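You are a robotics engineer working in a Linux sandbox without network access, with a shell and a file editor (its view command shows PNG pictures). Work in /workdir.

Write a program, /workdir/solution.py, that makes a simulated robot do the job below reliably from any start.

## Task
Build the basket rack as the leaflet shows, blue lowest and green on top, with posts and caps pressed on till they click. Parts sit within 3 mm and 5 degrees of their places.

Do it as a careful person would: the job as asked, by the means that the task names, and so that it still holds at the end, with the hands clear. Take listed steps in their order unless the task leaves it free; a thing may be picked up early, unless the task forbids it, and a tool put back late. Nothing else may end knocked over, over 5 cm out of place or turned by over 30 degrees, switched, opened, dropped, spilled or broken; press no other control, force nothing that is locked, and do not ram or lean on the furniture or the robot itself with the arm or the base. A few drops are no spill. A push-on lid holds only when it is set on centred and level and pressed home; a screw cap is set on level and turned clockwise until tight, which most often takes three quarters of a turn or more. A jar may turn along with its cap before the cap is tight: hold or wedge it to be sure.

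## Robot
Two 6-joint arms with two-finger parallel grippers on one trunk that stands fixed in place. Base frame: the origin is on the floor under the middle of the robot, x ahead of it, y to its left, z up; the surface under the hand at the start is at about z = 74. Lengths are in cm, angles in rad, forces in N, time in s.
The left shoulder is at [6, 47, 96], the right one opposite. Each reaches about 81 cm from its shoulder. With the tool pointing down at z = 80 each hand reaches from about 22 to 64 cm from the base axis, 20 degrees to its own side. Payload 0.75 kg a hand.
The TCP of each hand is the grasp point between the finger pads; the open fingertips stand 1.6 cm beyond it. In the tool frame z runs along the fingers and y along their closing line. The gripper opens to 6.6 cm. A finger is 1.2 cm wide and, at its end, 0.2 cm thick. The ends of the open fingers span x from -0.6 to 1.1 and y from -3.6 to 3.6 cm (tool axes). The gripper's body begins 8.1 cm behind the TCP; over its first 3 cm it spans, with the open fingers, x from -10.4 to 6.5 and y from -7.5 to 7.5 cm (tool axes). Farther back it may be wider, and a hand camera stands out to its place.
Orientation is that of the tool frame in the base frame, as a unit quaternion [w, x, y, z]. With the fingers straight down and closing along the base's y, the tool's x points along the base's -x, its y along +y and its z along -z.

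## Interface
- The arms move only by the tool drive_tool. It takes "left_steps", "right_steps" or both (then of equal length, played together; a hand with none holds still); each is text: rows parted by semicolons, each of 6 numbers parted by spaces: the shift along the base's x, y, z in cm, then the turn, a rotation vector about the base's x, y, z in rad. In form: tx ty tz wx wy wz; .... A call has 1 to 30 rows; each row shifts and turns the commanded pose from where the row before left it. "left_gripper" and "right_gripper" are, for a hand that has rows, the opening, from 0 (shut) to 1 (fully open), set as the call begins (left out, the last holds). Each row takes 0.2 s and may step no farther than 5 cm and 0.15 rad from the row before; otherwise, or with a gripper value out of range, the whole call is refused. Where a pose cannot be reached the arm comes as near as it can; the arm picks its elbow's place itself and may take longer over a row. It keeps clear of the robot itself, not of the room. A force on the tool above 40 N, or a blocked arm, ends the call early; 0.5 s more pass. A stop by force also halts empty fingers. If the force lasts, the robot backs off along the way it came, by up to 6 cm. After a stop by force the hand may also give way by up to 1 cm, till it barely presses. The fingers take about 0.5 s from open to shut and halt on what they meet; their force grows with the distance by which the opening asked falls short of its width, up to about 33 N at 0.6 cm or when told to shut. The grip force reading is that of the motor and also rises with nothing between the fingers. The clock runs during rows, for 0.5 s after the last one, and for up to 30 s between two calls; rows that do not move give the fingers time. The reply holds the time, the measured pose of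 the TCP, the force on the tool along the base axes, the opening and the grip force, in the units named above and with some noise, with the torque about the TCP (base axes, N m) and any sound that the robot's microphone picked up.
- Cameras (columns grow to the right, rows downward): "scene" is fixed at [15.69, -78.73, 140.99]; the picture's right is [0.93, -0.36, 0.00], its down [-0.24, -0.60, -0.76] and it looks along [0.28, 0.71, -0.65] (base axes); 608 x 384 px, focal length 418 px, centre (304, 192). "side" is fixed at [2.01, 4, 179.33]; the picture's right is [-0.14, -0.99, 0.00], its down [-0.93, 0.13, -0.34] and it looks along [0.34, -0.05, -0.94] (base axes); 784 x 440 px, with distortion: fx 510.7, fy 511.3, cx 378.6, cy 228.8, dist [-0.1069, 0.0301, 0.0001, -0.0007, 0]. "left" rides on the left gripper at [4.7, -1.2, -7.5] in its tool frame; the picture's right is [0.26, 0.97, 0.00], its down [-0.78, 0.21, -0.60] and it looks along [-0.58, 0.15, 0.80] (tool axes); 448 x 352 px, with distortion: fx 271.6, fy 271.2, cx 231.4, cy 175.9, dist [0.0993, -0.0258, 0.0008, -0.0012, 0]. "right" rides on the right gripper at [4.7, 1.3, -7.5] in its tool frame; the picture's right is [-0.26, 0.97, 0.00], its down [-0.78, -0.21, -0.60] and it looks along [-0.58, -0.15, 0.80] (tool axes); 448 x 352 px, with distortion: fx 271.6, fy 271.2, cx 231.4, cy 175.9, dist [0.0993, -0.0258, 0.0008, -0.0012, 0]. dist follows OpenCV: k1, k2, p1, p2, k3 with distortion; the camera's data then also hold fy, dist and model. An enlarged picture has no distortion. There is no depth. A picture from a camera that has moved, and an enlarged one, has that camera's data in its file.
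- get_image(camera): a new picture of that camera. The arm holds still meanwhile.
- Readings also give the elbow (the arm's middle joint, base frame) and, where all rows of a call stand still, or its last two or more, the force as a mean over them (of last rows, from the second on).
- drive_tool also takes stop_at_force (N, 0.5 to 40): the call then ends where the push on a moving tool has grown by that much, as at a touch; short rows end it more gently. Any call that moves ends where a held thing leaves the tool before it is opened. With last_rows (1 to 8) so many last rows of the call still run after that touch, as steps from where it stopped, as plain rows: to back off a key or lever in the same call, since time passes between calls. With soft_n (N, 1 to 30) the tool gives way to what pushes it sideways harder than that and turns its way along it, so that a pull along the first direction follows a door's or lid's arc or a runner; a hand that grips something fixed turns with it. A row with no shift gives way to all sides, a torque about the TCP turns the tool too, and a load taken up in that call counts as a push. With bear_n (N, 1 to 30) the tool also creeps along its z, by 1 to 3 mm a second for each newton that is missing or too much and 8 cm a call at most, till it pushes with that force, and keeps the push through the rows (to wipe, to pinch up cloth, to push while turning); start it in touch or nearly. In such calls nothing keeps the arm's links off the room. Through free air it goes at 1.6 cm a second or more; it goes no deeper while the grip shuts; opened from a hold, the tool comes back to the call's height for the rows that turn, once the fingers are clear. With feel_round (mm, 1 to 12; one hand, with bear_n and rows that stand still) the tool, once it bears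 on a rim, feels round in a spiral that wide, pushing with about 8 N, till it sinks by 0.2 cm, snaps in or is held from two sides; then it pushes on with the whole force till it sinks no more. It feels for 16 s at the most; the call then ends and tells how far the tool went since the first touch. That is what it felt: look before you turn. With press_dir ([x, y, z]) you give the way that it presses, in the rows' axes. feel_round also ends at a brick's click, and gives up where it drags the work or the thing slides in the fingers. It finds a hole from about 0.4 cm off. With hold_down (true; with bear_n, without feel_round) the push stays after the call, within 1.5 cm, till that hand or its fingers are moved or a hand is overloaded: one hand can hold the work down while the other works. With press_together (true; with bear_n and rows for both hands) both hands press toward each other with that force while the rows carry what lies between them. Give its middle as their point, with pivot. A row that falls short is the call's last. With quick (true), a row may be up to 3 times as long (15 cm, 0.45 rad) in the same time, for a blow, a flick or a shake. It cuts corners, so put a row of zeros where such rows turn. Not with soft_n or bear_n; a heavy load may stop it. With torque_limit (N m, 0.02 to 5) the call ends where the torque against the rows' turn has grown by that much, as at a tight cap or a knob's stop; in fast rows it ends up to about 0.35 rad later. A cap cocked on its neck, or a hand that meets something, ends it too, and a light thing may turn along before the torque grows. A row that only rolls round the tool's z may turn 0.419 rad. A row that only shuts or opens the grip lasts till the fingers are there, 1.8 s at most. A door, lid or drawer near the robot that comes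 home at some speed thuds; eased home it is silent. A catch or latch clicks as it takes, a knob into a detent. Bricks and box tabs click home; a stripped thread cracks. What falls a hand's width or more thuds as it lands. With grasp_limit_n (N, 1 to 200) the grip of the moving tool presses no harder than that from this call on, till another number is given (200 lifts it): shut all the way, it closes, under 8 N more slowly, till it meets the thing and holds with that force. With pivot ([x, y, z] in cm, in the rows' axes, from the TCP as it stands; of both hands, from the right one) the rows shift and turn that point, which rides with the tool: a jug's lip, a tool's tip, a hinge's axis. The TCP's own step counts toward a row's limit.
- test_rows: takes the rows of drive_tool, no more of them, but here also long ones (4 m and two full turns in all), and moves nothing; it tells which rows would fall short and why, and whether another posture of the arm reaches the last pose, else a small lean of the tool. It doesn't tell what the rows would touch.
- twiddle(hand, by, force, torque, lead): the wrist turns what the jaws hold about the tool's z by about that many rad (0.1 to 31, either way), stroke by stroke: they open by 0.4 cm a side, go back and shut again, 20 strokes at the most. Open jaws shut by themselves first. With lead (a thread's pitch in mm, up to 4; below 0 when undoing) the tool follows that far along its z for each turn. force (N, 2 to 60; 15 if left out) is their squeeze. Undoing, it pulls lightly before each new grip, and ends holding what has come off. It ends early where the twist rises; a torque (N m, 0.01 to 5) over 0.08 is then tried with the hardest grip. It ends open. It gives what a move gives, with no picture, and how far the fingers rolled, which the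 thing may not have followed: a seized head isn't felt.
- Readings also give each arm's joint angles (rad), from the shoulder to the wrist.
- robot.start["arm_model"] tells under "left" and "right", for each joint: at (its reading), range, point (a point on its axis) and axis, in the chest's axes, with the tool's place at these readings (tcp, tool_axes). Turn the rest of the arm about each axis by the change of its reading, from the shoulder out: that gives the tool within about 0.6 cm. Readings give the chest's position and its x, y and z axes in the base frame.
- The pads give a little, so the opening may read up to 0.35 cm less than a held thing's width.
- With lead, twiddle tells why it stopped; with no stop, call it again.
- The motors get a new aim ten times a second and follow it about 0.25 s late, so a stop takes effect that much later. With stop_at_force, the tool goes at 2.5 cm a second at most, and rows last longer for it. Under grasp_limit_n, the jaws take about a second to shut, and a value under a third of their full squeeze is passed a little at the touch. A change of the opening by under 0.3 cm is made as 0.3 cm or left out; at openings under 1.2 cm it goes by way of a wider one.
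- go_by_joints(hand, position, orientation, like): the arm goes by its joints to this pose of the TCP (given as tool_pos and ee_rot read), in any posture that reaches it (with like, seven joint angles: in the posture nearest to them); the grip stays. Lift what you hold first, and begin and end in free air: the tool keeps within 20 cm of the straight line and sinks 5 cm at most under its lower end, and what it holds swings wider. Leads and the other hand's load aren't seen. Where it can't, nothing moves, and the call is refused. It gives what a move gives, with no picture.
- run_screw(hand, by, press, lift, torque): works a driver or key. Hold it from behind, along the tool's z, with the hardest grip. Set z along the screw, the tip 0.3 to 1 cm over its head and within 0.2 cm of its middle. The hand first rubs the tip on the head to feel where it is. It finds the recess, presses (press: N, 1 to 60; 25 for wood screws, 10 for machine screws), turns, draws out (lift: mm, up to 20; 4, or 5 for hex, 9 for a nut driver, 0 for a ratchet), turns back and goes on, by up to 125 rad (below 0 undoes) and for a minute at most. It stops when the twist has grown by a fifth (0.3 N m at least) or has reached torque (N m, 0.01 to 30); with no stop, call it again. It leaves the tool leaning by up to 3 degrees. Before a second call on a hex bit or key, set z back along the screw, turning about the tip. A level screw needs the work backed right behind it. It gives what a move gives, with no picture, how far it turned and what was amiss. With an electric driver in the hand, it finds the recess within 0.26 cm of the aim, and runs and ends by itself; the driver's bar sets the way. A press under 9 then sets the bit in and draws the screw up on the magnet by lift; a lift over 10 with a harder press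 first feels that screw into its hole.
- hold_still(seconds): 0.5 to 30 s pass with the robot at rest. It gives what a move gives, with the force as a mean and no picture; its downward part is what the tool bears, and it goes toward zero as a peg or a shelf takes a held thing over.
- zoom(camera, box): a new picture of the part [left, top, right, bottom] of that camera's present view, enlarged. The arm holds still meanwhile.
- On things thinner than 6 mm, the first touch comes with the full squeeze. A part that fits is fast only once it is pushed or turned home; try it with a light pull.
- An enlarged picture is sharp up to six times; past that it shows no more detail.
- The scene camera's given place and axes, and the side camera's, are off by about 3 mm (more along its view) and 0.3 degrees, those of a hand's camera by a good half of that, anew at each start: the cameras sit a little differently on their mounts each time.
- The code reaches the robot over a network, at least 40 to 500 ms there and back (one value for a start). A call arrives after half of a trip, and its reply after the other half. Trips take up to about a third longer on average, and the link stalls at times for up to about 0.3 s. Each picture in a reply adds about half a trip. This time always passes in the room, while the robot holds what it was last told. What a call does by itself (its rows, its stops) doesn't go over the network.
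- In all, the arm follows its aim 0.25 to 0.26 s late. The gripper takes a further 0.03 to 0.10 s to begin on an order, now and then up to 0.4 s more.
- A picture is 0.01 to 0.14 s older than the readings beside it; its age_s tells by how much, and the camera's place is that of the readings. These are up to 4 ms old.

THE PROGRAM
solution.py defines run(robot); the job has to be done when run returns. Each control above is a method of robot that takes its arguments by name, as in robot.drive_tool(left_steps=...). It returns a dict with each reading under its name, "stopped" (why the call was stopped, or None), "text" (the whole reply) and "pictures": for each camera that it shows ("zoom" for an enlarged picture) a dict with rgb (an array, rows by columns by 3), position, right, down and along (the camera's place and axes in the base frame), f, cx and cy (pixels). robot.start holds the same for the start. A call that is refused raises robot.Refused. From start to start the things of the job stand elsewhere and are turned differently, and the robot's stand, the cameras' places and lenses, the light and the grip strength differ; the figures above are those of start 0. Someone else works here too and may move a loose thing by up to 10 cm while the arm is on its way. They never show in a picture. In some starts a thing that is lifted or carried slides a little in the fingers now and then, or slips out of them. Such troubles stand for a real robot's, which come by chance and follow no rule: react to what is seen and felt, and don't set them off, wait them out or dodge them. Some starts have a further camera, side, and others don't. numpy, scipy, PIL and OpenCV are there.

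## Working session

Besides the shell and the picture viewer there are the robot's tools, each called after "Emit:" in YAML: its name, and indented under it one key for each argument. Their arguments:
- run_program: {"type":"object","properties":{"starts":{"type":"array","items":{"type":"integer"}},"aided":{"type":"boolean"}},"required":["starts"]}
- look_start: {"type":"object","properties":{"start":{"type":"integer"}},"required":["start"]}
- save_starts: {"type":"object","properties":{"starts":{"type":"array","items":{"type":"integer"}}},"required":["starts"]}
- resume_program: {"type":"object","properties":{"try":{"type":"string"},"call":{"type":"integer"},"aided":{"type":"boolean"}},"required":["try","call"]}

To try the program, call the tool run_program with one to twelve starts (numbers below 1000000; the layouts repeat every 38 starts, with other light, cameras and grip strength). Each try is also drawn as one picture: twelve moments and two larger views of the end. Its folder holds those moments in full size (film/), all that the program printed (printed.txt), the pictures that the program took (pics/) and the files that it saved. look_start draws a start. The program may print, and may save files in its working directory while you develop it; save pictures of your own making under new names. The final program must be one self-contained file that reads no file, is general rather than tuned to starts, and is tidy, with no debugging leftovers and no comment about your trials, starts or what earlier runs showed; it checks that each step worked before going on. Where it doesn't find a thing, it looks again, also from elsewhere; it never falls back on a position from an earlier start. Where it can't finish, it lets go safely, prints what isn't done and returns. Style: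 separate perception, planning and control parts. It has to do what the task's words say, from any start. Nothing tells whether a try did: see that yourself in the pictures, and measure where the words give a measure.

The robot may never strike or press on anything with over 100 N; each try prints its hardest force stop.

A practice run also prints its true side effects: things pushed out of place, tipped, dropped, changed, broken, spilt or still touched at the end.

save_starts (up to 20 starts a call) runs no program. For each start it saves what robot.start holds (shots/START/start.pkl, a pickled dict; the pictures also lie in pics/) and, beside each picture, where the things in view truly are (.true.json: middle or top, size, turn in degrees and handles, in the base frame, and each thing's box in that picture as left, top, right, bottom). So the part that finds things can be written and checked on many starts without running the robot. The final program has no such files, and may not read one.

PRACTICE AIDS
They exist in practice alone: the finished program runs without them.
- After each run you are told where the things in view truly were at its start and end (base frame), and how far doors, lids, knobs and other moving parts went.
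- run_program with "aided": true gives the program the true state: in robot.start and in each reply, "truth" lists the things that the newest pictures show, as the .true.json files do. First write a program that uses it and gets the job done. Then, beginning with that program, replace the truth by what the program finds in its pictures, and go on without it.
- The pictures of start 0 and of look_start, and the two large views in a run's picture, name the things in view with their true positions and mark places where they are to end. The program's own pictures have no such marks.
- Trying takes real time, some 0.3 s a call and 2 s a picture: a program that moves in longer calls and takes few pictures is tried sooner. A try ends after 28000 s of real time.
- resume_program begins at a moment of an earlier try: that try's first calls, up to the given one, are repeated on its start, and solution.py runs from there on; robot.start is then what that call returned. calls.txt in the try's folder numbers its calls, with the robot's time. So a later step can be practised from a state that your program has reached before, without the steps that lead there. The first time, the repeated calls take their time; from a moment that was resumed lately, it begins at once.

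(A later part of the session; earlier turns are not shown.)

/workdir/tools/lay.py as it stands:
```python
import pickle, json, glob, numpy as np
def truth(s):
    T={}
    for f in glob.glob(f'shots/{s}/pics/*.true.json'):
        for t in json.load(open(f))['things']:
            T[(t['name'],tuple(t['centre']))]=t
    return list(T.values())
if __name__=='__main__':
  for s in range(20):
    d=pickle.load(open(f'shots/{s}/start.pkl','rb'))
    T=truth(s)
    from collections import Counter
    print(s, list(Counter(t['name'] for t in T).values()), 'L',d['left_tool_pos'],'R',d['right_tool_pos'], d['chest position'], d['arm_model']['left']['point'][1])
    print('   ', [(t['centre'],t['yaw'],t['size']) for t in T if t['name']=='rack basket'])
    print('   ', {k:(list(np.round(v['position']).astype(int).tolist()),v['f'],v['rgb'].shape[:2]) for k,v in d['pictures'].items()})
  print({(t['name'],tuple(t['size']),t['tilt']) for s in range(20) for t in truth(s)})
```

View /workdir/runs/021_start92/film.png

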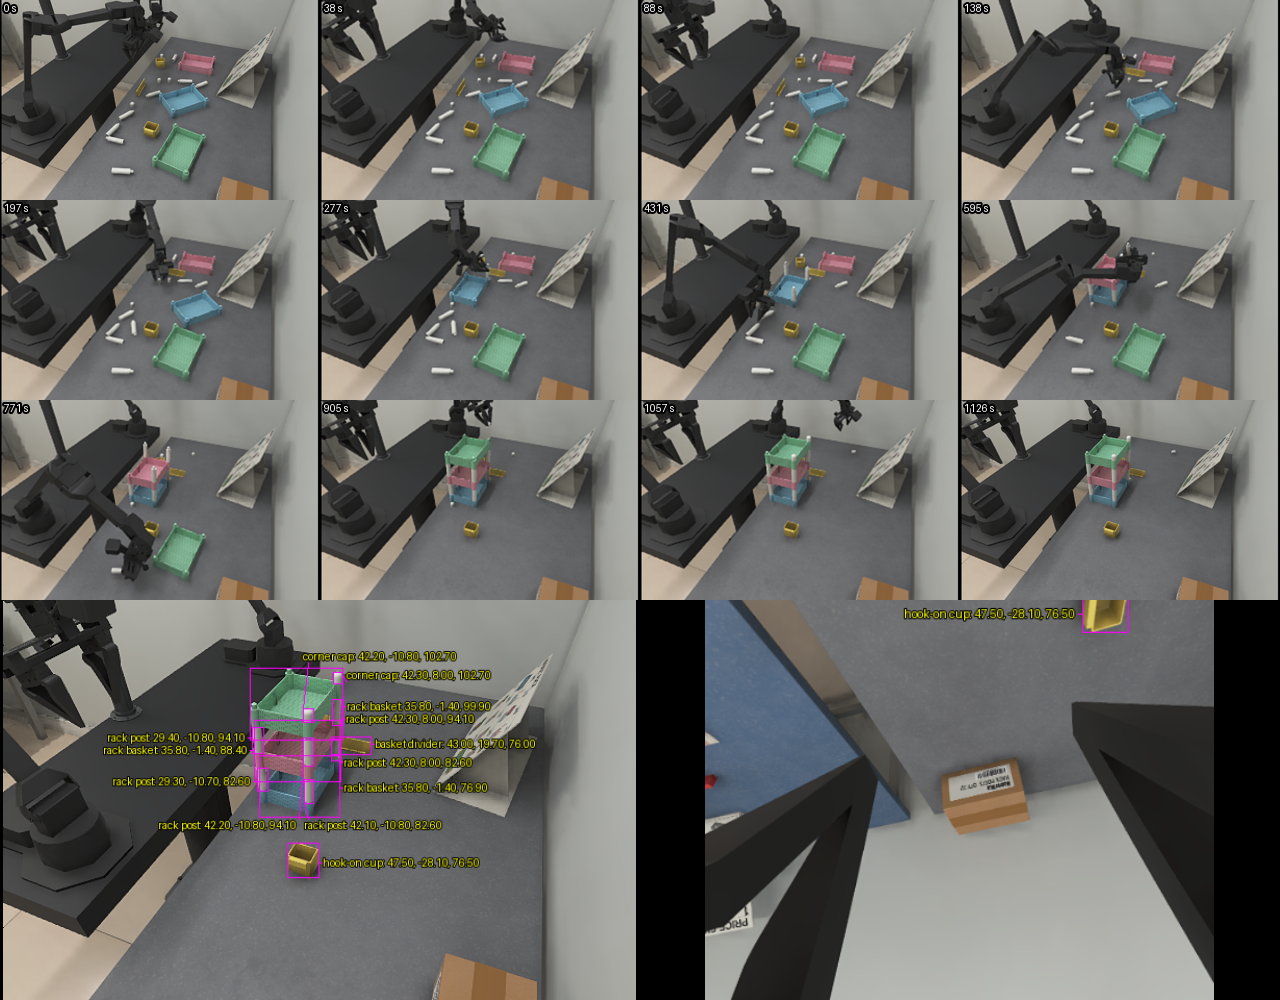

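```bash
cd /workdir; wc -l src/*.py; cat src/e0_room.py
```

```text
   106 src/a0_head.py
    69 src/b0_kin.py
    61 src/b1_model.py
   158 src/c0_shapes.py
   115 src/c1_parts.py
   389 src/d0_vision.py
   161 src/d1_detect.py
    95 src/d2_survey.py
    65 src/d3_eyes.py
   155 src/d4_track.py
   194 src/e0_room.py
   307 src/e1_grasp.py
   175 src/f0_control.py
   606 src/g0_task.py
  2656 total


# =============================================================================
# Planning: free space and paths
# =============================================================================

FOREARM_BODY = Shape(cones=[(0, 0, 0.0, 25.0, 3.0, 3.0)])
PARKED = np.array([0.0, -0.6, 1.6, 0.0, 1.8, 0.0])
LEAST_WRIST_BEND = 0.22
JOINT_MARGINS = np.array([0.1, 0.02, 0.06, 0.08, 0.06, 0.08])


def probes_of(shape, spacing, pad):
    """Points on a shape's edges and round sides, each with the room it needs."""
    points = [shape.creases(spacing)[0], shape.blocks.reshape(-1, 3)]
    for x, y, z0, z1, r0, _ in shape.cones:
        points += [(x, y, z) + r0 * np.array([turn_z(a)[:3, 0] for a in np.arange(8) * math.pi / 4])
                   for z in np.arange(z0 + spacing, z1, spacing)]
    points = np.vstack(points)
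    return np.column_stack([points, np.full(len(points), pad)])


def moved_probes(pose, probes):
    return np.column_stack([apply(pose, probes[:, :3]), probes[:, 3]])


@functools.lru_cache(None)
def hand_probes(opening):
    fingers = probes_of(finger_shape(opening), 0.7, 0.0)
    fingers[:, 3] = np.interp(fingers[:, 2], (-5, 1.6), (0.4, 0.1))
    faces = HAND.blocks[:, BLOCK_FACES]
    middles = faces.mean(2, keepdims=True)
    inner = np.concatenate([middles, (faces + middles) / 2], axis=2).reshape(-1, 3)
    return np.vstack([fingers, probes_of(HAND, 2.0, 0.5), np.column_stack([inner, np.full(len(inner), 0.5)])])


@functools.lru_cache(None)
def part_probes(kind):
    if kind != "basket":
        return probes_of(SHAPES[kind], 1.0, 0.0)
    floor = itertools.product(np.linspace(-7, 7, 7), np.linspace(-4.2, 4.2, 5), [0], [0])
    return np.vstack([probes_of(SHAPES[kind], 2.0, 0.0), *floor])


class Region:
    """The convex stretch of table under the parts and before the arms; other things may stand beyond it."""

    def __init__(self, bodies):
        points = np.vstack([apply(body.pose, body.shape.vertices)[:, :2] for body in bodies])
        points = np.vstack([points, *itertools.product((points[:, 0].min() + 6, 55), (-50, 50))])
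        self.corners = cv2.convexHull(points.astype(np.float32))[:, 0].astype(float)
        self.normals = unit(np.roll(self.corners, -1, axis=0) - self.corners)[:, ::-1] * (1, -1)
        self.offsets = (self.normals * self.corners).sum(1)

    def depth(self, points):
        """How far inside the region the points lie."""
        return (self.offsets - points[..., :2] @ self.normals.T).min(-1)

    def room_ahead(self, points):
        """How far points are from where the leaflet or the carton may stand."""
        far = self.normals[:, 0] > 0.3
        room = (self.offsets[far] + 2.5 - points[:, :2] @ self.normals[far].T).min(1)
        return np.maximum(room, 57 - points[:, 0]) + 0.25 * (points[:, 2] - TABLE)


class Room:
    """The space in which one arm can move among solids, given as shapes with poses."""

    def __init__(self, model, solids, region=None):
        self.model, self.region = model, region
        self.solids = [(shape, inverse(pose)) for shape, pose in solids]
        self.centres = np.array([apply(pose, shape.middle) for shape, pose in solids])
        self.radii = np.array([shape.radius for shape, _ in solids])
        self.base = model.base()
        self.to_chain = inverse(self.base)

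    def posture(self, pose):
        """True joint angles that put the tool at a pose, or None."""
        q = self.model.joints(self.to_chain @ pose)
        if q is None or q[4] < LEAST_WRIST_BEND or q[2] < 0.45 or (q > JOINT_HIGH).any():
            return None
        read = q - self.model.errors.value[:6]
        return q if (np.minimum(read - JOINT_LOW, JOINT_HIGH - read) > JOINT_MARGINS).all() else None

    def straight(self, start, end, step=2.5):
        """Postures along the straight way between two tool poses, or None."""
        way = difference(end, start)
        count = math.ceil(max(norm(way[:3]) / step, norm(way[3:]) / 0.2, 1))
        path = [self.posture(nudged(start, way * k / count)) for k in range(count + 1)]
        if any(q is None for q in path) or np.abs(np.diff(path, axis=0)).max() > 0.5:
            return None
        return path

    def gap(self, probes, enough=2.0):
        """The least room that placed probes have, as far as it is less than enough."""
        points, pads = probes[:, :3], probes[:, 3]
        gaps = [enough]
        reach = np.sqrt(((points[:, None] - self.centres) ** 2).sum(-1)) - self.radii - pads[:, None]
        for k in np.flatnonzero(reach.min(0) < enough):
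            (shape, to_local), close = self.solids[k], reach[:, k] < enough
            gaps.append((shape.distance(apply(to_local, points[close])) - pads[close]).min())
        return min(gaps)

    def clearance(self, q, opening, load=None, enough=2.0, floor=TABLE):
        """The least room round the arm in a posture; a load is given as probes in the tool frame."""
        links = [self.base @ link for link in self.model.links(q)]
        hand = hand_probes(round(opening, 1))
        hand = hand if load is None else np.vstack([hand, load])
        ahead = hand[:, 2] > -14.5
        hand = moved_probes(links[6], hand)
        spine = np.linspace(links[2][:3, 3], links[3][:3, 3], 9)
        probes = np.vstack([hand, np.column_stack([spine, np.full(9, 4.8)])])
        points, pads = probes[:, :3], probes[:, 3]
        room = np.minimum(np.minimum(points[:, 2] - floor, 68 - np.abs(points[:, 1])),
                          PLATFORM.distance(points))
        if self.region:
            room = np.minimum(room, self.region.room_ahead(points))
        own = [(shape.distance(apply(inverse(pose), hand[ahead, :3])) - hand[ahead, 3]).min() + spare
               for shape, pose, spare in ((FOREARM_BODY, links[2], 0), (PEDESTAL, links[0], 0))]
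        if min(own) < 0:
            return min(own)
        return min((room - pads).min(), self.gap(probes, enough))

    def passable(self, start, end, opening, load, wanted, margins):
        """Whether the joints can run straight between two postures that have the given room."""
        sweep = np.abs(end - start) @ (65, 65, 50, 22, 28, 13 if load is None else 16)
        done = 0.0
        while done < sweep:
            need = min(wanted, margins[0] + wanted * done / 15, margins[1] + wanted * (sweep - done) / 15)
            room = self.clearance(start + (end - start) * done / sweep, opening, load, 7.0)
            if room < need:
                return False
            done += max(1.5, 1.5 * room)
        return True

    def stopovers(self, q):
        """Postures higher up and farther back than one."""
        tool = self.base @ self.model.tool(q)
        back = unit((self.model.shoulder - tool[:3, 3]) * (1, 1, 0))
        postures = [self.posture(shifted(tool, rise * UP + retreat * back))
                    for rise, retreat in ((7, 0), (15, 3), (8, 12), (26, 8), (32, 20))]
        postures += [self.posture(shifted(tool, -9 * tool[:3, 2])), q - (0, 0.3, 0, 0, 0, 0),
                     q - (0, 0.65, 0, 0, 0, 0), np.r_[q[0], PARKED[1:3], q[3:]],
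                     np.r_[q[0], PARKED[1:5], q[5]]]
        return [posture for posture in postures if posture is not None]

    def route(self, start, end, opening, load=None, thorough=True):
        """A way between two postures, or None; if need be a narrower one through scattered stopovers."""
        nodes = [start, end, *self.stopovers(start), *self.stopovers(end), PARKED]
        way = self.quickest(nodes, opening, load, 1.2)
        if way or not thorough:
            return way
        scatter = np.random.default_rng(0).normal(size=(30, 6)) * (4, 4, 5, 0.25, 0.25, 0.5) + np.r_[12 * UP, 0, 0, 0]
        more = [self.posture(nudged(self.model.true_tool(q), step)) for q in (start, end) for step in scatter]
        return self.quickest(nodes + [q for q in more if q is not None], opening, load, 0.6)

    def quickest(self, nodes, opening, load, wanted):
        """The quickest way from the first posture to the second by way of the others, or None."""
        spans = np.abs(np.array(nodes)[:, None] - nodes) * (1.6, 1.6, 1.3, 1, 1, 1)
        costs = norm(spans, axis=-1) + 0.15

        @functools.lru_cache(None)
        def margin(k):
            room = self.clearance(nodes[k], opening, load)
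            return room - 0.15 if k < 2 else wanted if room > wanted else None

        queue, reached = [(costs[0, 1], 0.0, (0,))], set()
        while queue:
            _, cost, way = heapq.heappop(queue)
            here = way[-1]
            if here in reached or margin(here) is None or len(way) > 1 and not self.passable(
                    nodes[way[-2]], nodes[here], opening, load, wanted, (margin(way[-2]), margin(here))):
                continue
            if here == 1:
                return [nodes[k] for k in way[1:]]
            reached.add(here)
            for k in set(range(len(nodes))) - reached:
                heapq.heappush(queue, (cost + costs[here, k] + (k != 1) * costs[k, 1],
                                       cost + costs[here, k], (*way, k)))
        return None


def parking_posture(model, eyes):
    """A raised posture in which an arm hides little of the work from cameras at the given places."""
    spots = np.array([*itertools.product((28, 42, 56), np.arange(-45, 46, 15), [TABLE]),
                      *itertools.product((28, 36, 44), (-12, 0, 12), (80, 92, 104))], float)

    def cost(q):
        solids = [*arm_solids(model, q), (finger_shape(FULL_OPENING), model.tool(q))]
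        hidden = [np.any([shape.cast(apply(inverse(pose), eye), (spots - eye) @ pose[:3, :3])[0] < 1
                          for shape, pose in solids], 0) for eye in eyes]
        return np.sum(hidden) + norm(q - PARKED)
    return min((np.array([waist, lean, elbow, 0, bend, 0]) * model.signs for waist in (0, -0.35, -0.7)
                for lean, elbow, bend in ((-0.6, 1.6, 1.8), (-0.6, 2.3, 1.2), (-0.9, 2.2, 1.5))), key=cost)
```

```bash
cd /workdir && cat src/g0_task.py
```

```text
# =============================================================================
# The job
# =============================================================================

# Postures of the right arm that show the table and bring out its errors; mirrored for the left.
SURVEY_POSTURES = np.array([
    [0.39, 0.08, 1.97, 0.99, 0.38, 1.37], [-0.19, -0.40, 2.14, 0.71, 1.14, 1.57],
    [0.55, 0.22, 1.65, -0.03, 1.94, -0.04], [0.95, -0.03, 1.90, -0.05, 1.24, -0.86],
    [0.17, 0.06, 1.68, -0.46, 1.31, -1.66], [0.82, 0.55, 1.06, -0.59, 1.38, -1.29],
    [0.90, 0.49, 1.36, -0.92, 1.56, -1.77], [1.54, 0.05, 2.20, -1.20, 0.93, -1.60]])
# Height above its seat at which a part first meets the rack.
ENTRY = {"post": PEG_LENGTH, "cap": PEG_LENGTH, "basket": PEG_LENGTH, "divider": 4.2, "cup": 1.45}
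EMPTY = 0.1             # fingers that shut farther than this hold nothing
ATTEMPTS = 6
HANDY, UTMOST = 3.6, 18.0      # costs of a transfer that is taken at once, and of one that is still tried
SEAT_SHIFT, SEAT_TURN = 0.22, math.radians(4.5)     # how far off its seat a part may be
SEATING_FORCE, CLICK_FORCE = 3.0, 36.0


class Builder:
    def __init__(self, robot):
        self.arms = {side: Arm(robot, side) for side in SIDES}
        self.eyes = Eyes(robot, self.arms)
        eyes = [placement.pose()[:3, 3] for placement in self.eyes.fixed.values()]
        self.parking = {side: parking_posture(arm.model, eyes) for side, arm in self.arms.items()}
        self.loose, self.region, self.rack = [], None, Rack(np.eye(4))
        self.holder = self.held = self.hold = None  # an arm, the part in it, and that part's pose in its tool frame
        self.origin = self.resting = None           # the stance in which it was taken, and where it last had support
        self.focus = np.array([43, 0, TABLE])       # where the work is going on
        self.prepared = 0                           # the last step for which room has been made
        self.fumbled = []                           # grasps with which the present step has gone wrong
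        self.doubted = []                           # places from which a part has seemed to be gone

    # ---- What is where

    @property
    def scene(self):
        return [*self.loose, *self.rack.seats]

    def parts(self, kind, colour):
        return [body for body in self.loose if (body.kind, body.colour) == (kind, colour)]

    def other(self, arm):
        return next(other for other in self.arms.values() if other is not arm)

    def nearer(self, point):
        return min(self.arms.values(), key=lambda arm: norm(arm.model.shoulder - point))

    def room_among(self, side, bodies, other_q):
        other = self.other(self.arms[side])
        solids = [*((body.shape, body.pose) for body in bodies), *arm_solids(other.model, other_q),
                  (finger_shape(other.opening), other.model.true_tool(other_q))]
        return Room(self.arms[side].model, solids, self.region)

    def room(self, side, *without, stage=None):
        """An arm's room with the other parked: now, or at a later one of the leaflet's steps."""
        bodies = self.scene
        if stage is not None:
            needed = [step[:2] for step in STEPS[stage:]]
            bodies = [body for body in self.loose if (body.kind, body.colour) in needed]
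            bodies += [Body(kind, colour, self.rack.pose @ seat)
                       for kind, colour, seats in STEPS[:stage] for seat in seats]
        return self.room_among(side, [body for body in bodies if body not in without],
                               self.parking[self.other(self.arms[side]).side])

    def room_now(self, arm):
        if self.holder:
            self.held.set_pose(self.holder.tool @ self.hold)
        bodies = [body for body in self.scene if not (arm is self.holder and body is self.held)]
        return self.room_among(arm.side, bodies, self.other(arm).q)

    def survey(self):
        for arm in self.arms.values():
            arm.reset_aim()
            arm.follow([np.r_[arm.q[0], PARKED[1:5], arm.q[5]], PARKED, self.parking[arm.side]], rest=1)
        survey = Survey()
        for name in self.eyes.fixed:
            survey.add(self.eyes.look(name), trusted=True)
        for side, arm in self.arms.items():
            for q in SURVEY_POSTURES:
                arm.follow([q * arm.model.signs], rest=1)
                survey.add(self.eyes.look(side))
            arm.follow([self.parking[side]])
        survey.review()
        self.loose = survey.bodies
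        for body in self.loose:
            body.set_pose(body.pose)
        if not self.loose:
            raise Setback("no parts show")
        self.region = Region(self.loose)
        if missing_from(self.loose):
            self.take_stock()
        self.rack.move(choose_site(self.region, self.loose))

    def check_on(self, arm, body):
        """Fits a loose body anew as the arm sees it; a setback if it isn't there."""
        views = self.eyes.look_at([body], self.scene, [arm.side, *self.eyes.fixed])
        if refit_resting(views, body, self.scene, arm.side)[0] <= BORNE_OUT:
            raise Setback(f"the {body.kind} isn't where it was")

    def check_around(self):
        """A setback if any loose part seems to have left its place."""
        views = [self.eyes.look(name).frozen() for name in self.eyes.lenses]
        for body in vanished(views, [body for body in self.loose if body is not self.held], self.scene):
            if not any(norm(body.middle - place) < 1 for place in self.doubted):
                self.focus = body.middle
                self.doubted.append(body.middle)
                raise Setback(f"a {body.kind} seems to have been moved")

    def views_of(self, spot, steepness):
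        """Views of the surroundings of a spot, by the nearer hand and the fixed cameras."""
        arm = self.nearer(spot)
        self.park(self.other(arm))
        self.watch(arm, spot, 30.0, steepness)
        around = spot + block((-17, 17), (-17, 17), (TABLE - spot[2], 5))
        return [view.frozen() for view in (self.eyes.look(arm.side),
                                           *(self.eyes.look(name, around) for name in self.eyes.fixed))]

    def check_rack(self):
        """Fits the rack anew. A bare blue basket that has left the site counts as loose again."""
        site = self.rack.pose
        shows = any(find_rack(self.views_of(self.rack.top_tier()[0].middle, steepness), self.rack, self.loose)
                    for steepness in (1.0, 0.6))
        if len(self.rack.seats) == 1 and not (shows and norm(difference(self.rack.pose, site) * ERROR_WEIGHTS) < 2):
            self.count_out(*self.rack.seats)
            self.rack.move(site)
        elif not shows:
            raise Setback("the rack doesn't show")

    def take_stock(self):
        """Checks the parts round the focus, and searches farther and farther for any that are gone."""
        if self.rack.seats:
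            self.check_rack()
        grid = np.array(list(itertools.product((28, 43, 58), np.arange(-52, 53, 21), [TABLE])), float)
        spots = [self.focus, *(body.middle for body in self.rack.top_tier()[:1]),
                 *grid[np.argsort(norm(grid - self.focus, axis=1))]]
        phantoms = []
        for steepness, spot in itertools.product((1.0, 0.6), spots):
            views = self.views_of(spot, steepness)
            for body in list(self.loose):
                if norm(body.middle[:2] - spot[:2]) < 12 + body.shape.radius:
                    share, count = refit_resting(views, body, self.scene)
                    if share < DOUBTFUL and count >= 12:
                        self.loose.remove(body)
            for body in find_strays(views, self.rack, self.scene, phantoms):
                both = views[:1] + self.views_of(body.middle, 1.6 - steepness)
                body, sightings = best_fitting(look_alikes(body), slackened(both), self.scene, (8, 4, 2))
                body.set_pose(body.pose)
                if credit([s.view for s in sightings], body, self.scene) > 0:
                    self.loose.append(body)
                    self.prepared = 0
                else:
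                    phantoms.append(body)
            if not missing_from(self.scene):
                return
        print("Not found:", ", ".join(f"{colour} {kind}" for kind, colour in missing_from(self.scene)))

    def measure_held(self, focus):
        """Finds how the held part sits in the fingers; if it shows poorly, the other hand looks too."""
        arm, body = self.holder, self.held
        if arm.opening < EMPTY:
            raise Setback(f"the {body.kind} has slipped out")
        for steepness in (None, 0.5, 0.85):
            if steepness and not self.watch(self.other(arm), focus + 3 * UP, 26.0, steepness):
                break
            body.set_pose(arm.tool @ self.hold)
            views = self.eyes.look_at([body, *self.rack.top_tier()], self.scene, self.eyes.lenses, focus)
            body.set_pose(arm.tool @ self.hold)
            part_share, rack_share = fit_with_rack(views, body, held_placements(body, arm.tool),
                                                   self.rack, self.scene, arm.side)
            if min(part_share, rack_share) > BORNE_OUT:
                break
        if rack_share < DOUBTFUL:
            raise Setback("the rack isn't where it was")
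        if part_share < DOUBTFUL:
            raise Setback(f"the {body.kind} doesn't show in the fingers")
        self.hold = inverse(arm.tool) @ body.pose

    def inspect(self, body, seat):
        """Checks by sight that a loose body sits in its seat; a setback if it doesn't."""
        middle = frame(body.shape.middle)
        for steepness in (None, 0.9, 0.6):
            body.set_pose(self.rack.pose @ seat)
            self.focus = body.middle
            if steepness:
                self.watch(self.nearer(body.middle), body.middle, 24.0, steepness)
            views = self.eyes.look_at([body, *self.rack.top_tier()], self.scene, self.eyes.lenses, body.middle)
            free = Placement.near(body.pose, [0.3] * 3 + [0.03] * 3, frame(body.middle))
            shares = fit_with_rack(views, body, [free], self.rack, self.scene)
            error = difference(body.pose @ middle, self.rack.pose @ seat @ middle)
            if min(shares) > BORNE_OUT and norm(error[:3]) < SEAT_SHIFT and norm(error[3:]) < SEAT_TURN:
                return
        raise Setback(f"the {body.kind} doesn't sit in its seat")

    # ---- Moves

    def load(self, arm):
        return moved_probes(self.hold, part_probes(self.held.kind)) if arm is self.holder else None

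    def travel(self, arm, q, opening=None):
        route = None if q is None else self.room_now(arm).route(arm.q, q, opening or arm.opening, self.load(arm))
        if route is None:
            raise Setback(f"the {arm.side} arm has no clear way")
        arm.follow(route, rest=1, opening=opening)

    def slide(self, arm, pose, pace=0.5):
        q, path = arm.q, []
        way = difference(pose, arm.tool)
        count = math.ceil(norm(way[:3]) / 2.2 + 1e-3)
        for k in range(count):
            q = arm.model.true_joints(nudged(arm.tool, way * (k + 1) / count), q)
            if q is None:
                raise Setback(f"the {arm.side} arm doesn't reach")
            path.append(q)
        arm.follow(path, pace, rest=1)

    def park(self, arm):
        if np.abs(arm.q - self.parking[arm.side]).max() > 0.1:
            self.travel(arm, self.parking[arm.side])

    def withdraw(self, arm):
        """Draws the hand away from what it is close to."""
        room = self.room_now(arm)

        def clearance(way):
            path = room.straight(arm.tool, shifted(arm.tool, way), 1.5)
            return sum(room.clearance(q, arm.opening) for q in path) if path else -np.inf

        back = -arm.tool[:3, 2]
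        ways = [UP] if arm is self.holder else [unit(UP + back), UP, back]
        way = max((STANDOFF * way for way in ways), key=clearance)
        if room.clearance(arm.q, arm.opening, self.load(arm)) < 2 and clearance(way) > -np.inf:
            self.slide(arm, shifted(arm.tool, way))

    def watch(self, arm, target, distance, steepness):
        """Turns an arm's camera on a point, if it can."""
        route = vantage(self.room_now(arm), arm.q, target, distance, steepness)
        if route:
            arm.follow(route, rest=1, opening=FULL_OPENING)
        return bool(route)

    def pick(self, transfer):
        arm, stance, grasp = self.arms[transfer.side], transfer.pick, transfer.grasp
        body, self.focus = stance.subject, stance.subject.middle
        self.origin = stance
        self.park(self.other(arm))
        self.travel(arm, stance.room.posture(shifted(stance.tool, stance.way)), stance.opening)
        planned = body.pose
        self.check_on(arm, body)
        self.check_around()
        motion = body.pose @ inverse(planned)
        if body.kind in ("post", "cap") and abs(body.pose[2, 2]) > 0.9:
            motion = frame(body.pose[:3, 3] - planned[:3, 3])
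        tool = motion @ stance.tool
        if norm(difference(tool, stance.tool) * ERROR_WEIGHTS) > 1.2:
            raise Setback(f"the {body.kind} lies otherwise than was thought")
        self.slide(arm, shifted(tool, 0.25 * UP))
        arm.nudge(tool)
        arm.settle(tool, 0.14, 2)
        arm.grip(0.0)
        width = arm.opening
        if not max(grasp.width - 0.4, EMPTY) < width < grasp.width + 0.1 + 2 * abs(grasp.skew):
            arm.grip(stance.opening)
            raise Setback(f"the fingers shut to {width:.2f} cm on the {body.kind}")
        self.holder, self.held, self.resting, body.raised = arm, body, body.pose, True
        self.hold = inverse(arm.tool) @ tool @ inverse(grasp.pose)
        self.slide(arm, shifted(tool, stance.lift))

    def part_with(self):
        """Takes the held part to have stayed where it last had support."""
        self.held.set_pose(self.resting)
        self.focus, self.held.raised = self.held.middle, False
        self.holder = self.held = None

    def let_go(self, stance):
        arm = self.holder
        arm.grip(stance.opening)
        self.part_with()
        self.slide(arm, shifted(arm.tool, stance.way))

    def set_down(self, stance):
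        arm, body = self.holder, self.held
        self.travel(arm, stance.room.posture(shifted(stance.tool, stance.lift)))
        self.focus = stance.tool[:3, 3]
        if stance is self.origin:           # after a setback, anything may be in the way
            for share in np.linspace(0.8, 0, 5):
                if arm.lower(shifted(stance.tool, share * stance.lift), 1.5) > 0.8:
                    break
        else:
            body.set_pose(arm.tool @ self.hold)
            self.check_around()
            self.slide(arm, shifted(stance.tool, 0.6 * UP))
            if arm.lower(stance.tool, 0.6) > 0.8:
                raise Setback(f"something is under the {body.kind}")
        self.resting = stance.tool @ inverse(stance.grasp.pose)
        self.let_go(stance)
        self.check_on(arm, body)

    def free_hands(self):
        """Brings the arms into free air, and puts a held part back where it was taken from."""
        for arm in self.arms.values():
            arm.call("hold_still", seconds=1.0)
        if self.holder and self.holder.opening < EMPTY:
            self.part_with()
        for arm in self.arms.values():
            self.withdraw(arm)
            arm.reset_aim()
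        if self.holder:
            focus = self.focus
            self.set_down(self.origin)
            self.focus = focus

    # ---- Seating a part

    def seated_tool(self, stance, seat):
        """The tool pose that puts the held part on its seat, nearest to the planned one."""
        kind = self.held.kind
        pose = self.rack.pose @ seat
        if kind in ("post", "cap"):
            turn = inverse(pose) @ stance.tool @ self.hold
            pose = pose @ turn_z(math.atan2(turn[1, 0] - turn[0, 1], turn[0, 0] + turn[1, 1]))
        elif pose[:3, 0] @ stance.part_pose[:3, 0] < 0:
            pose = pose @ turn_z(math.pi)
        tool = pose @ inverse(self.hold)
        if norm(difference(tool, stance.tool) * ERROR_WEIGHTS) > 4:
            raise Setback(f"the {kind} or the rack has shifted too far")
        return tool

    def align(self, stance, seat, offset, tolerance):
        """Brings the held part to an offset from its seat, by sight; gives the seated tool pose."""
        arm = self.holder
        for _ in range(4):
            self.measure_held((self.rack.pose @ seat)[:3, 3])
            tool = self.seated_tool(stance, seat)
            error = norm(difference(shifted(tool, offset), arm.tool) * ERROR_WEIGHTS)
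            if error > 0.5:
                self.slide(arm, shifted(tool, offset + 0.2 * UP), 0.3)
            arm.settle(shifted(tool, offset), tolerance)
            if norm(difference(shifted(tool, offset), arm.tool)[:3]) > 1.2:
                raise Setback(f"something is in the {self.held.kind}'s way")
            if error < 2.5 * tolerance:
                break
        return tool

    def seat_held(self, stance, seat):
        arm, body = self.holder, self.held
        kind, entry = body.kind, ENTRY[body.kind]
        clicks, fine = kind in ("post", "cap"), kind in ("divider", "cup")
        self.focus = stance.part_pose[:3, 3]
        self.travel(arm, stance.room.posture(shifted(stance.tool, stance.lift)))
        if kind != "post" or stance.tool[2, 0] < -0.3:      # else the hand's own camera sees enough
            self.watch(self.other(arm), self.focus + 3 * UP, 28.0, 0.6)
        if not fine:
            self.slide(arm, shifted(stance.tool, (entry + 1.5) * UP))
        if kind == "cup":
            outward = -stance.part_pose[:3, 1]
            self.align(stance, seat, 1.4 * outward + 5.8 * UP, 1.0)
            self.align(stance, seat, 0.7 * outward + (entry + 0.6) * UP, 0.2)
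        for attempt in range(ATTEMPTS):
            heard = arm.clicks
            if attempt == 2:
                self.watch(self.other(arm), self.focus + UP, 22.0, 0.4)
            tool = self.align(stance, seat, (entry + 0.4) * UP, 0.06 if fine else 0.1)
            self.resting = self.rack.pose @ seat
            if arm.lower(shifted(tool, (entry - 0.7) * UP), 0.4 if fine else 0.6) < 0.3:
                if not fine:
                    break
                self.measure_held((self.rack.pose @ seat)[:3, 3])
                tool = self.seated_tool(stance, seat)
                if norm(difference(tool, arm.tool) * (1, 1, 0, 6, 6, 6)) < 0.35:
                    break
            self.slide(arm, shifted(arm.tool, 1.5 * UP), 0.3)
        else:
            raise Setback(f"the {kind} doesn't go into its seat")
        if clicks:
            self.click_home(stance, seat, tool, heard)
            return
        if kind == "cup":
            arm.lower(shifted(tool, 0.3 * UP), 0.8)
            arm.settle(shifted(tool, 0.25 * UP), 0.08, 2)
        arm.lower(tool, 0.8)
        if kind != "cup":
            arm.press(SEATING_FORCE)
        self.let_go(stance)
        self.inspect(body, seat)
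        self.count_in(body, seat)

    def click_home(self, stance, seat, tool, heard):
        """Presses the held part on. Once it has clicked it is let go, whatever else happens."""
        arm, body = self.holder, self.held
        try:
            arm.lower(tool, 0.8)
            for _ in range(2):
                if arm.clicks <= heard:
                    arm.press(CLICK_FORCE)
        finally:
            if arm.clicks > heard:
                self.count_in(body, seat)
                self.let_go(stance)
        if arm.clicks <= heard:
            if body in self.rack.seats:
                self.count_out(body)
            raise Setback(f"the {body.kind} hasn't clicked home")

    def count_in(self, body, seat):
        self.loose.remove(body)
        self.rack.add(body, seat)

    def count_out(self, body):
        del self.rack.seats[body]
        self.loose.append(body)

    # ---- Choosing what to do

    def seats_for(self, body):
        """The number of the step that a loose body is for, and the seats on its side of the rack."""
        vacant = [(stage, seat) for stage, (kind, colour, seats) in enumerate(STEPS)
                  if (kind, colour) == (body.kind, body.colour) for seat in self.rack.vacant(seats)]
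        sides = [(self.rack.pose @ seat)[1, 3] > self.rack.pose[1, 3] for _, seat in vacant]
        rank = sum(other.middle[1] < body.middle[1] for other in self.parts(body.kind, body.colour))
        own = [item for item, side in zip(vacant, sides) if side == sorted(sides)[rank]]
        return own[0][0], [seat for stage, seat in own if stage == own[0][0]]

    def grasps(self, kind, far=False):
        """The grasps on a kind of part; those like one that has just failed cost more."""
        return [grasp._replace(cost=grasp.cost + sum(norm(grasp.pose[:3, :3] - failed.pose[:3, :3]) < 0.2
                                                     for failed in self.fumbled))
                for grasp in grasps_of(kind) + far_grasps_of(kind) * far]

    def serves(self, body, pose, limit=HANDY - 1):
        """Whether a body could go straight from a pose to its seat when its turn comes."""
        stage, seats = self.seats_for(body)
        if stage == self.rack.stage():
            stage, seats = None, [self.rack.farthest(seats)]
        return bool(plan_transfer(lambda side, _: self.room(side, body, stage=stage), [Body(body.kind, body.colour, pose)],
                                  [self.rack.pose @ seat for seat in seats], limit))

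    def set_aside(self, body, anywhere=True, leave=False):
        """Moves a body to a free spot that serves it, or else anywhere; tells whether it could.

        With leave, its present place has to end up free.
        """
        others = [other for other in self.scene if leave or other is not body]
        shoulders = [arm.model.shoulder for arm in self.arms.values()]
        spots = list(free_spots(self.region, self.rack.pose, body, others, shoulders))
        grasps = self.grasps(body.kind, far=True)
        fallback = plan_transfer(self.room, [body], sum(spots[:12], []), UTMOST, grasps)
        if fallback is None:
            return False
        serving = filter(None, ([pose for pose in spot if self.serves(body, pose)] for spot in spots))
        transfers = (plan_transfer(self.room, [body], poses, fallback.cost + 2.5, grasps) for poses in serving)
        transfer = next(filter(None, transfers), fallback if anywhere else None)
        if transfer:
            self.pick(transfer)
            self.set_down(transfer.place)
        return transfer is not None

    def blockers(self, body):
        """The fewest loose bodies that have to go for a hand to get at a body."""
        def opens_way(gone):
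            return pick_cost(lambda side, _: self.room(side, body, *gone), body, UTMOST) < UTMOST

        gone = sorted((other for other in self.loose if other is not body),
                      key=lambda other: norm(other.middle - body.middle) - other.shape.radius)[:6]
        if not opens_way(gone):
            return []
        for other in sorted(gone, key=lambda other: -other.shape.radius):
            rest = [item for item in gone if item is not other]
            gone = rest if opens_way(rest) else gone
        return gone

    def fetch(self, bodies, goal):
        """Picks up one of the bodies in a grasp that suits the goal pose; gives the stance there."""
        def plan(bodies, limit):
            return plan_transfer(self.room, bodies, [goal], limit, self.grasps(bodies[0].kind))

        if not bodies:
            raise Setback("the part is missing")
        for _ in range(5):
            transfer = plan(bodies, HANDY)
            bodies = sorted(bodies, key=lambda body: 0 if transfer else pick_cost(self.room, body, HANDY))
            if transfer is None and self.set_aside(bodies[0], anywhere=False):
                transfer = plan(bodies[:1], UTMOST)
            transfer = transfer or plan(bodies, UTMOST)
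            if transfer:
                self.pick(transfer)
                return transfer.place
            movable = itertools.chain(bodies, itertools.chain.from_iterable(map(self.blockers, bodies)))
            if not any(self.set_aside(body, leave=True) for body in movable):
                break
        self.focus = bodies[0].middle
        raise Setback(f"no grasp on the {bodies[0].kind} is in reach")

    def on_site(self, body):
        """Whether a body lies where the blue basket is yet to be set."""
        return (not self.rack.seats and body.colour != "blue"
                and footprint_gap(self.rack.pose, body) < SITE_MARGIN - 0.3)

    def in_the_way(self, body):
        """Whether a body lies on the site, or will never again be as easy to reach."""
        stage = self.rack.stage()
        if self.on_site(body):
            return True
        if body.kind == "basket":
            return False
        later = UTMOST
        for k in range(stage, 1 + max(k for k, step in enumerate(STEPS) if step[0] == body.kind)):
            later = pick_cost(functools.partial(self.room, stage=k + 1), body, later)
            if later < HANDY:
                return False
        return later >= UTMOST or pick_cost(self.room, body, later - 0.5) < later - 0.5

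    def make_room(self):
        """Clears the way for the next step, and passes parts across while the rack is still low."""
        pending = list(filter(self.in_the_way, self.loose))
        while moved := next(filter(self.set_aside, pending), None):
            pending.remove(moved)
        if self.rack.stage() == 1:
            for body in [body for body in self.loose if body.kind in ("cap", "divider", "cup")]:
                if not self.serves(body, body.pose, HANDY + 1):
                    self.set_aside(body, anywhere=False)
        self.prepared = self.rack.stage()

    def set_base(self):
        self.make_room()
        if stuck := list(filter(self.on_site, self.loose)):
            self.focus = stuck[0].middle
            self.rack.move(choose_site(self.region, self.loose, stuck))
            raise Setback(f"a {stuck[0].kind} can't be taken off the site")
        blue = self.parts("basket", "blue")
        if not any(norm(difference(pose, self.rack.pose) * ERROR_WEIGHTS) < 1.5
                   for body in blue for pose in equivalents(body.kind, body.pose)):
            self.set_down(self.fetch(blue, self.rack.pose))
        self.rack.move(blue[0].pose)
        self.count_in(blue[0], np.eye(4))

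    def mount(self):
        """Puts the next part on the rack; of several seats, the farthest comes first."""
        if self.prepared < self.rack.stage():
            self.make_room()
        kind, colour, seats = STEPS[self.rack.stage()]
        seat = self.rack.farthest(self.rack.vacant(seats))
        bodies = self.parts(kind, colour)
        meant = [body for body in bodies if any(seat is own for own in self.seats_for(body)[1])]
        there = [body for body in bodies if norm(difference(body.pose, self.rack.pose @ seat)[:3]) < 2]
        self.seat_held(self.fetch(there or meant or bodies, self.rack.pose @ seat), seat)

    def advance(self):
        if self.rack.seats:
            self.mount()
        else:
            self.set_base()

    def finish(self):
        """Inspects the divider and the cups once more; any that has shifted is mounted again."""
        while self.rack.stage() < len(STEPS):
            self.mount()
        for body, seat in list(self.rack.seats.items()):
            if body.kind in ("divider", "cup"):
                self.count_out(body)
                self.inspect(body, seat)
                self.count_in(body, seat)

    def insist(self, step):
        """Does a step; after a setback, takes stock and tries again."""
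        self.fumbled, self.origin = [], None
        for attempt in range(ATTEMPTS):
            try:
                if attempt:
                    self.free_hands()
                    self.take_stock()
                return step()
            except Setback as setback:
                print(f"Setback: {setback}")
                if self.origin:
                    self.fumbled.append(self.origin.grasp)
        raise Setback("too many setbacks")

    def stand_clear(self):
        """Puts down what is held and parks the arms, as far as that can be done."""
        for step in (self.free_hands, *(functools.partial(self.park, arm) for arm in self.arms.values())):
            try:
                step()
            except Setback as setback:
                print(f"Setback: {setback}")

    def build(self):
        self.survey()
        while self.rack.stage() < len(STEPS):
            self.insist(self.advance)
        self.insist(self.finish)


def run(robot):
    builder = Builder(robot)
    try:
        builder.build()
        print("The rack is built.")
    except Setback as setback:
        left = [f"{len(builder.rack.vacant(seats))} x {colour} {kind}" for kind, colour, seats in STEPS
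                if builder.rack.vacant(seats)]
        print(f"Given up: {setback}. Not mounted: {', '.join(left)}.")
    finally:
        builder.stand_clear()
```

```bash
cd /workdir && cat tools/dry.py; cat tools/many.sh; cat tools/sum.sh
```

```text
# dry run of the planning: no physics, no vision.  usage: dry.py [-v] layouts...
exec(open('/workdir/tools/lib.py').read())
from lay import truth
import traceback
V='-v' in sys.argv
class FakeArm(Arm):
    def __init__(s,st,side):
        s.side=side; s.model=ArmModel(side,st); s.read_q=PARKED.copy(); s.opening=6.6; s.clicks=0; s.push=0; s.rows=0; s.width=0
    def reset_aim(s): pass
    def follow(s,path,pace=1.0,rest=0,opening=None,**k):
        for q in path: s.rows+=len(s.rows_between(s.read_q,q,pace)); s.read_q=q
        if opening is not None: s.opening=opening
    def settle(s,pose,*a): s.nudge(pose)
    def nudge(s,pose,push=0,**k): s.read_q=s.model.true_joints(pose,s.read_q); assert s.read_q is not None
    def press(s,forces,*a,**k): s.clicks+=1; return True
    def grip(s,o,*a,**k): s.opening=o or s.width
def f(x): return '%s(%.0f,%.0f)'%(x.kind if x.kind!='basket' else x.colour,*x.middle[:2])
class Dry(Builder):
    def __init__(s,st,B):
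        s.arms={h:FakeArm(st,h) for h in SIDES}; s.B=B; s.log=[]
        s.holder=s.held=s.hold=s.origin=s.resting=None; s.prepared=0; s.fumbled=[]; s.parking={h:parking_posture(a.model,[np.array(p['position']) for c,p in st['pictures'].items() if c not in SIDES]) for h,a in s.arms.items()}
    def setup(s): pass
    def survey(s):
        s.loose=list(s.B); s.region=Region(s.loose)
        s.rack=Rack(choose_site(s.region,[b for b in s.loose if b.colour!='blue'])); s.log.append('site(%.0f,%.0f)'%tuple(s.rack.pose[:2,3]))
    def insist(s,step,*a): return step(*a)
    def check_around(s): pass
    def check_on(s,*a,**k): pass
    def inspect(s,*a,**k): pass
    def measure_held(s,*a,**k): s.held.set_pose(s.holder.tool@s.hold)
    def pick(s,t):
        s.arms[t.side].width=t.grasp.width
        if V or t.cost>3.6: s.log.append('%s %s %.1f(%.1f+%.1f)'%(f(t.pick.subject),t.side[0],t.cost,t.pick.cost,t.place.cost))
        super().pick(t)
    def set_aside(s,b,*g,**k):
        n=f(b); r=super().set_aside(b,*g,**k); s.log.append('%d%s %s>%s'%(s.rack.stage(),'G' if 'anywhere' in k else 'L' if k else 'A',n,f(b).split('(')[1][:-1] if r else 'NO')); return r
    def watch(s,*a,**k):
        r=super().watch(*a,**k)
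        if not r: s.log.append('NOWATCH')
        return r
def scatter(n):
    rng=np.random.default_rng(n); B=[b for b in true_bodies(truth(n%20)) if b.kind=='basket']; y0=np.mean([b.middle[1] for b in true_bodies(truth(n%20))])
    for kind,col,side in [('divider','yellow',0),('cup','yellow',1),('cup','yellow',-1)]+[('post','white',s) for s in (1,-1)]*4+[('cap','white',s) for s in (1,-1)]*2:
        for k in range(9999):
            p=np.array([rng.uniform(22,44 if rng.random()<.8 else 68),y0+(side*rng.uniform(5,32 if kind=='cap' else 50) if side else rng.uniform(-15,15)),74])
            b=Body(kind,col,frame(p)@turn_z(rng.uniform(0,6.28))@RESTS[kind][0][0]); P=apply(b.pose,part_probes(kind)[:,:3])
            if np.hypot(p[0]-6,abs(p[1])-47)<72 and P[:,0].min()>18.5 and -60<p[1]<52 and min(footprint_gap(o.pose,b) if o.kind=='basket' else o.shape.distance(apply(inverse(o.pose),P)).min() for o in B)>2.2: B.append(b); break
    return B
def layout(n):
    if n>=1000: return scatter(n)
    B=true_bodies(truth(n%100)); rng=np.random.default_rng(n); reg=Region(B)
    for k in range(10000):
        if sum(b.kind=='cap' for b in B)>=4: break
        p=np.array([rng.uniform(21,45),rng.uniform(-45,40),74])
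        if reg.depth(p)>1 and min(b.shape.distance(apply(inverse(b.pose),[p+UP*.2])).min() for b in B)>3.2: B.append(Body('cap','white',frame(p)))
    for b in B: b.set_pose(shifted(b.pose,np.array([.4,0,0]) if n<100 else np.r_[rng.normal(size=2)*.3,0]))
    return B
def from_run(name,k=-1):
    d=pickle.load(open(f'/workdir/runs/{name}/state.pkl','rb')); st=list(d['states'].values())[k]; b=Dry(d['start'],[])
    b.loose=[Body(*x) for x in st['loose']]; b.rack=Rack(st['rack']); b.region=Region(b.loose); b.region.__dict__=st['region']
    for k,c,s in st['seats']: b.rack.add(Body(k,c,s),s)
    for h,a in b.arms.items(): a.model.errors.value[12:]=st['arms'][h]['e'][12:]
    b.survey=lambda:None; b.prepared=st.get('prepared',0)
    return b
if __name__=='__main__':
  st=pickle.load(open('/workdir/shots/0/start.pkl','rb'))
  for n in [int(a) for a in sys.argv[1:] if a!='-v']:
    d=Dry(pickle.load(open(f'/workdir/shots/{n%100%20}/start.pkl','rb')),layout(n)); t0=time.time()
    try: d.build(); r='ok'
    except Exception as e: r='FAIL %r'%e+(traceback.format_exc() if V or not isinstance(e,Setback) else ' in '+'/'.join(x.name for x in traceback.extract_tb(e.__traceback__)[2:]))
    print(n,r,'%.0fs cpu, %.0fs travel'%(time.time()-t0,sum(a.rows for a in d.arms.values())*.2),'; '.join(d.log),flush=True)
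#!/bin/bash
# many.sh from to out
seq $1 $2 | xargs -P2 -I{} sh -c 'timeout 240 python /workdir/tools/dry.py {} || echo {} TIMEOUT' > $3
#!/bin/bash
for d in /workdir/runs/$1_*; do echo "$(basename $d) snaps $(grep -c 'heard: snap' $d/trace.txt) pops $(grep -c 'heard: pop' $d/trace.txt) $(grep JUDGE $d/trace.txt | cut -c1-60)"; grep "PRINT\|FAILED" $d/trace.txt | sed -E 's/ [0-9]+s c[0-9]+\]/]/; s/PRINT //; s/Setback: //' | grep -v "injected\|INJECT" | cut -c1-110; done
```

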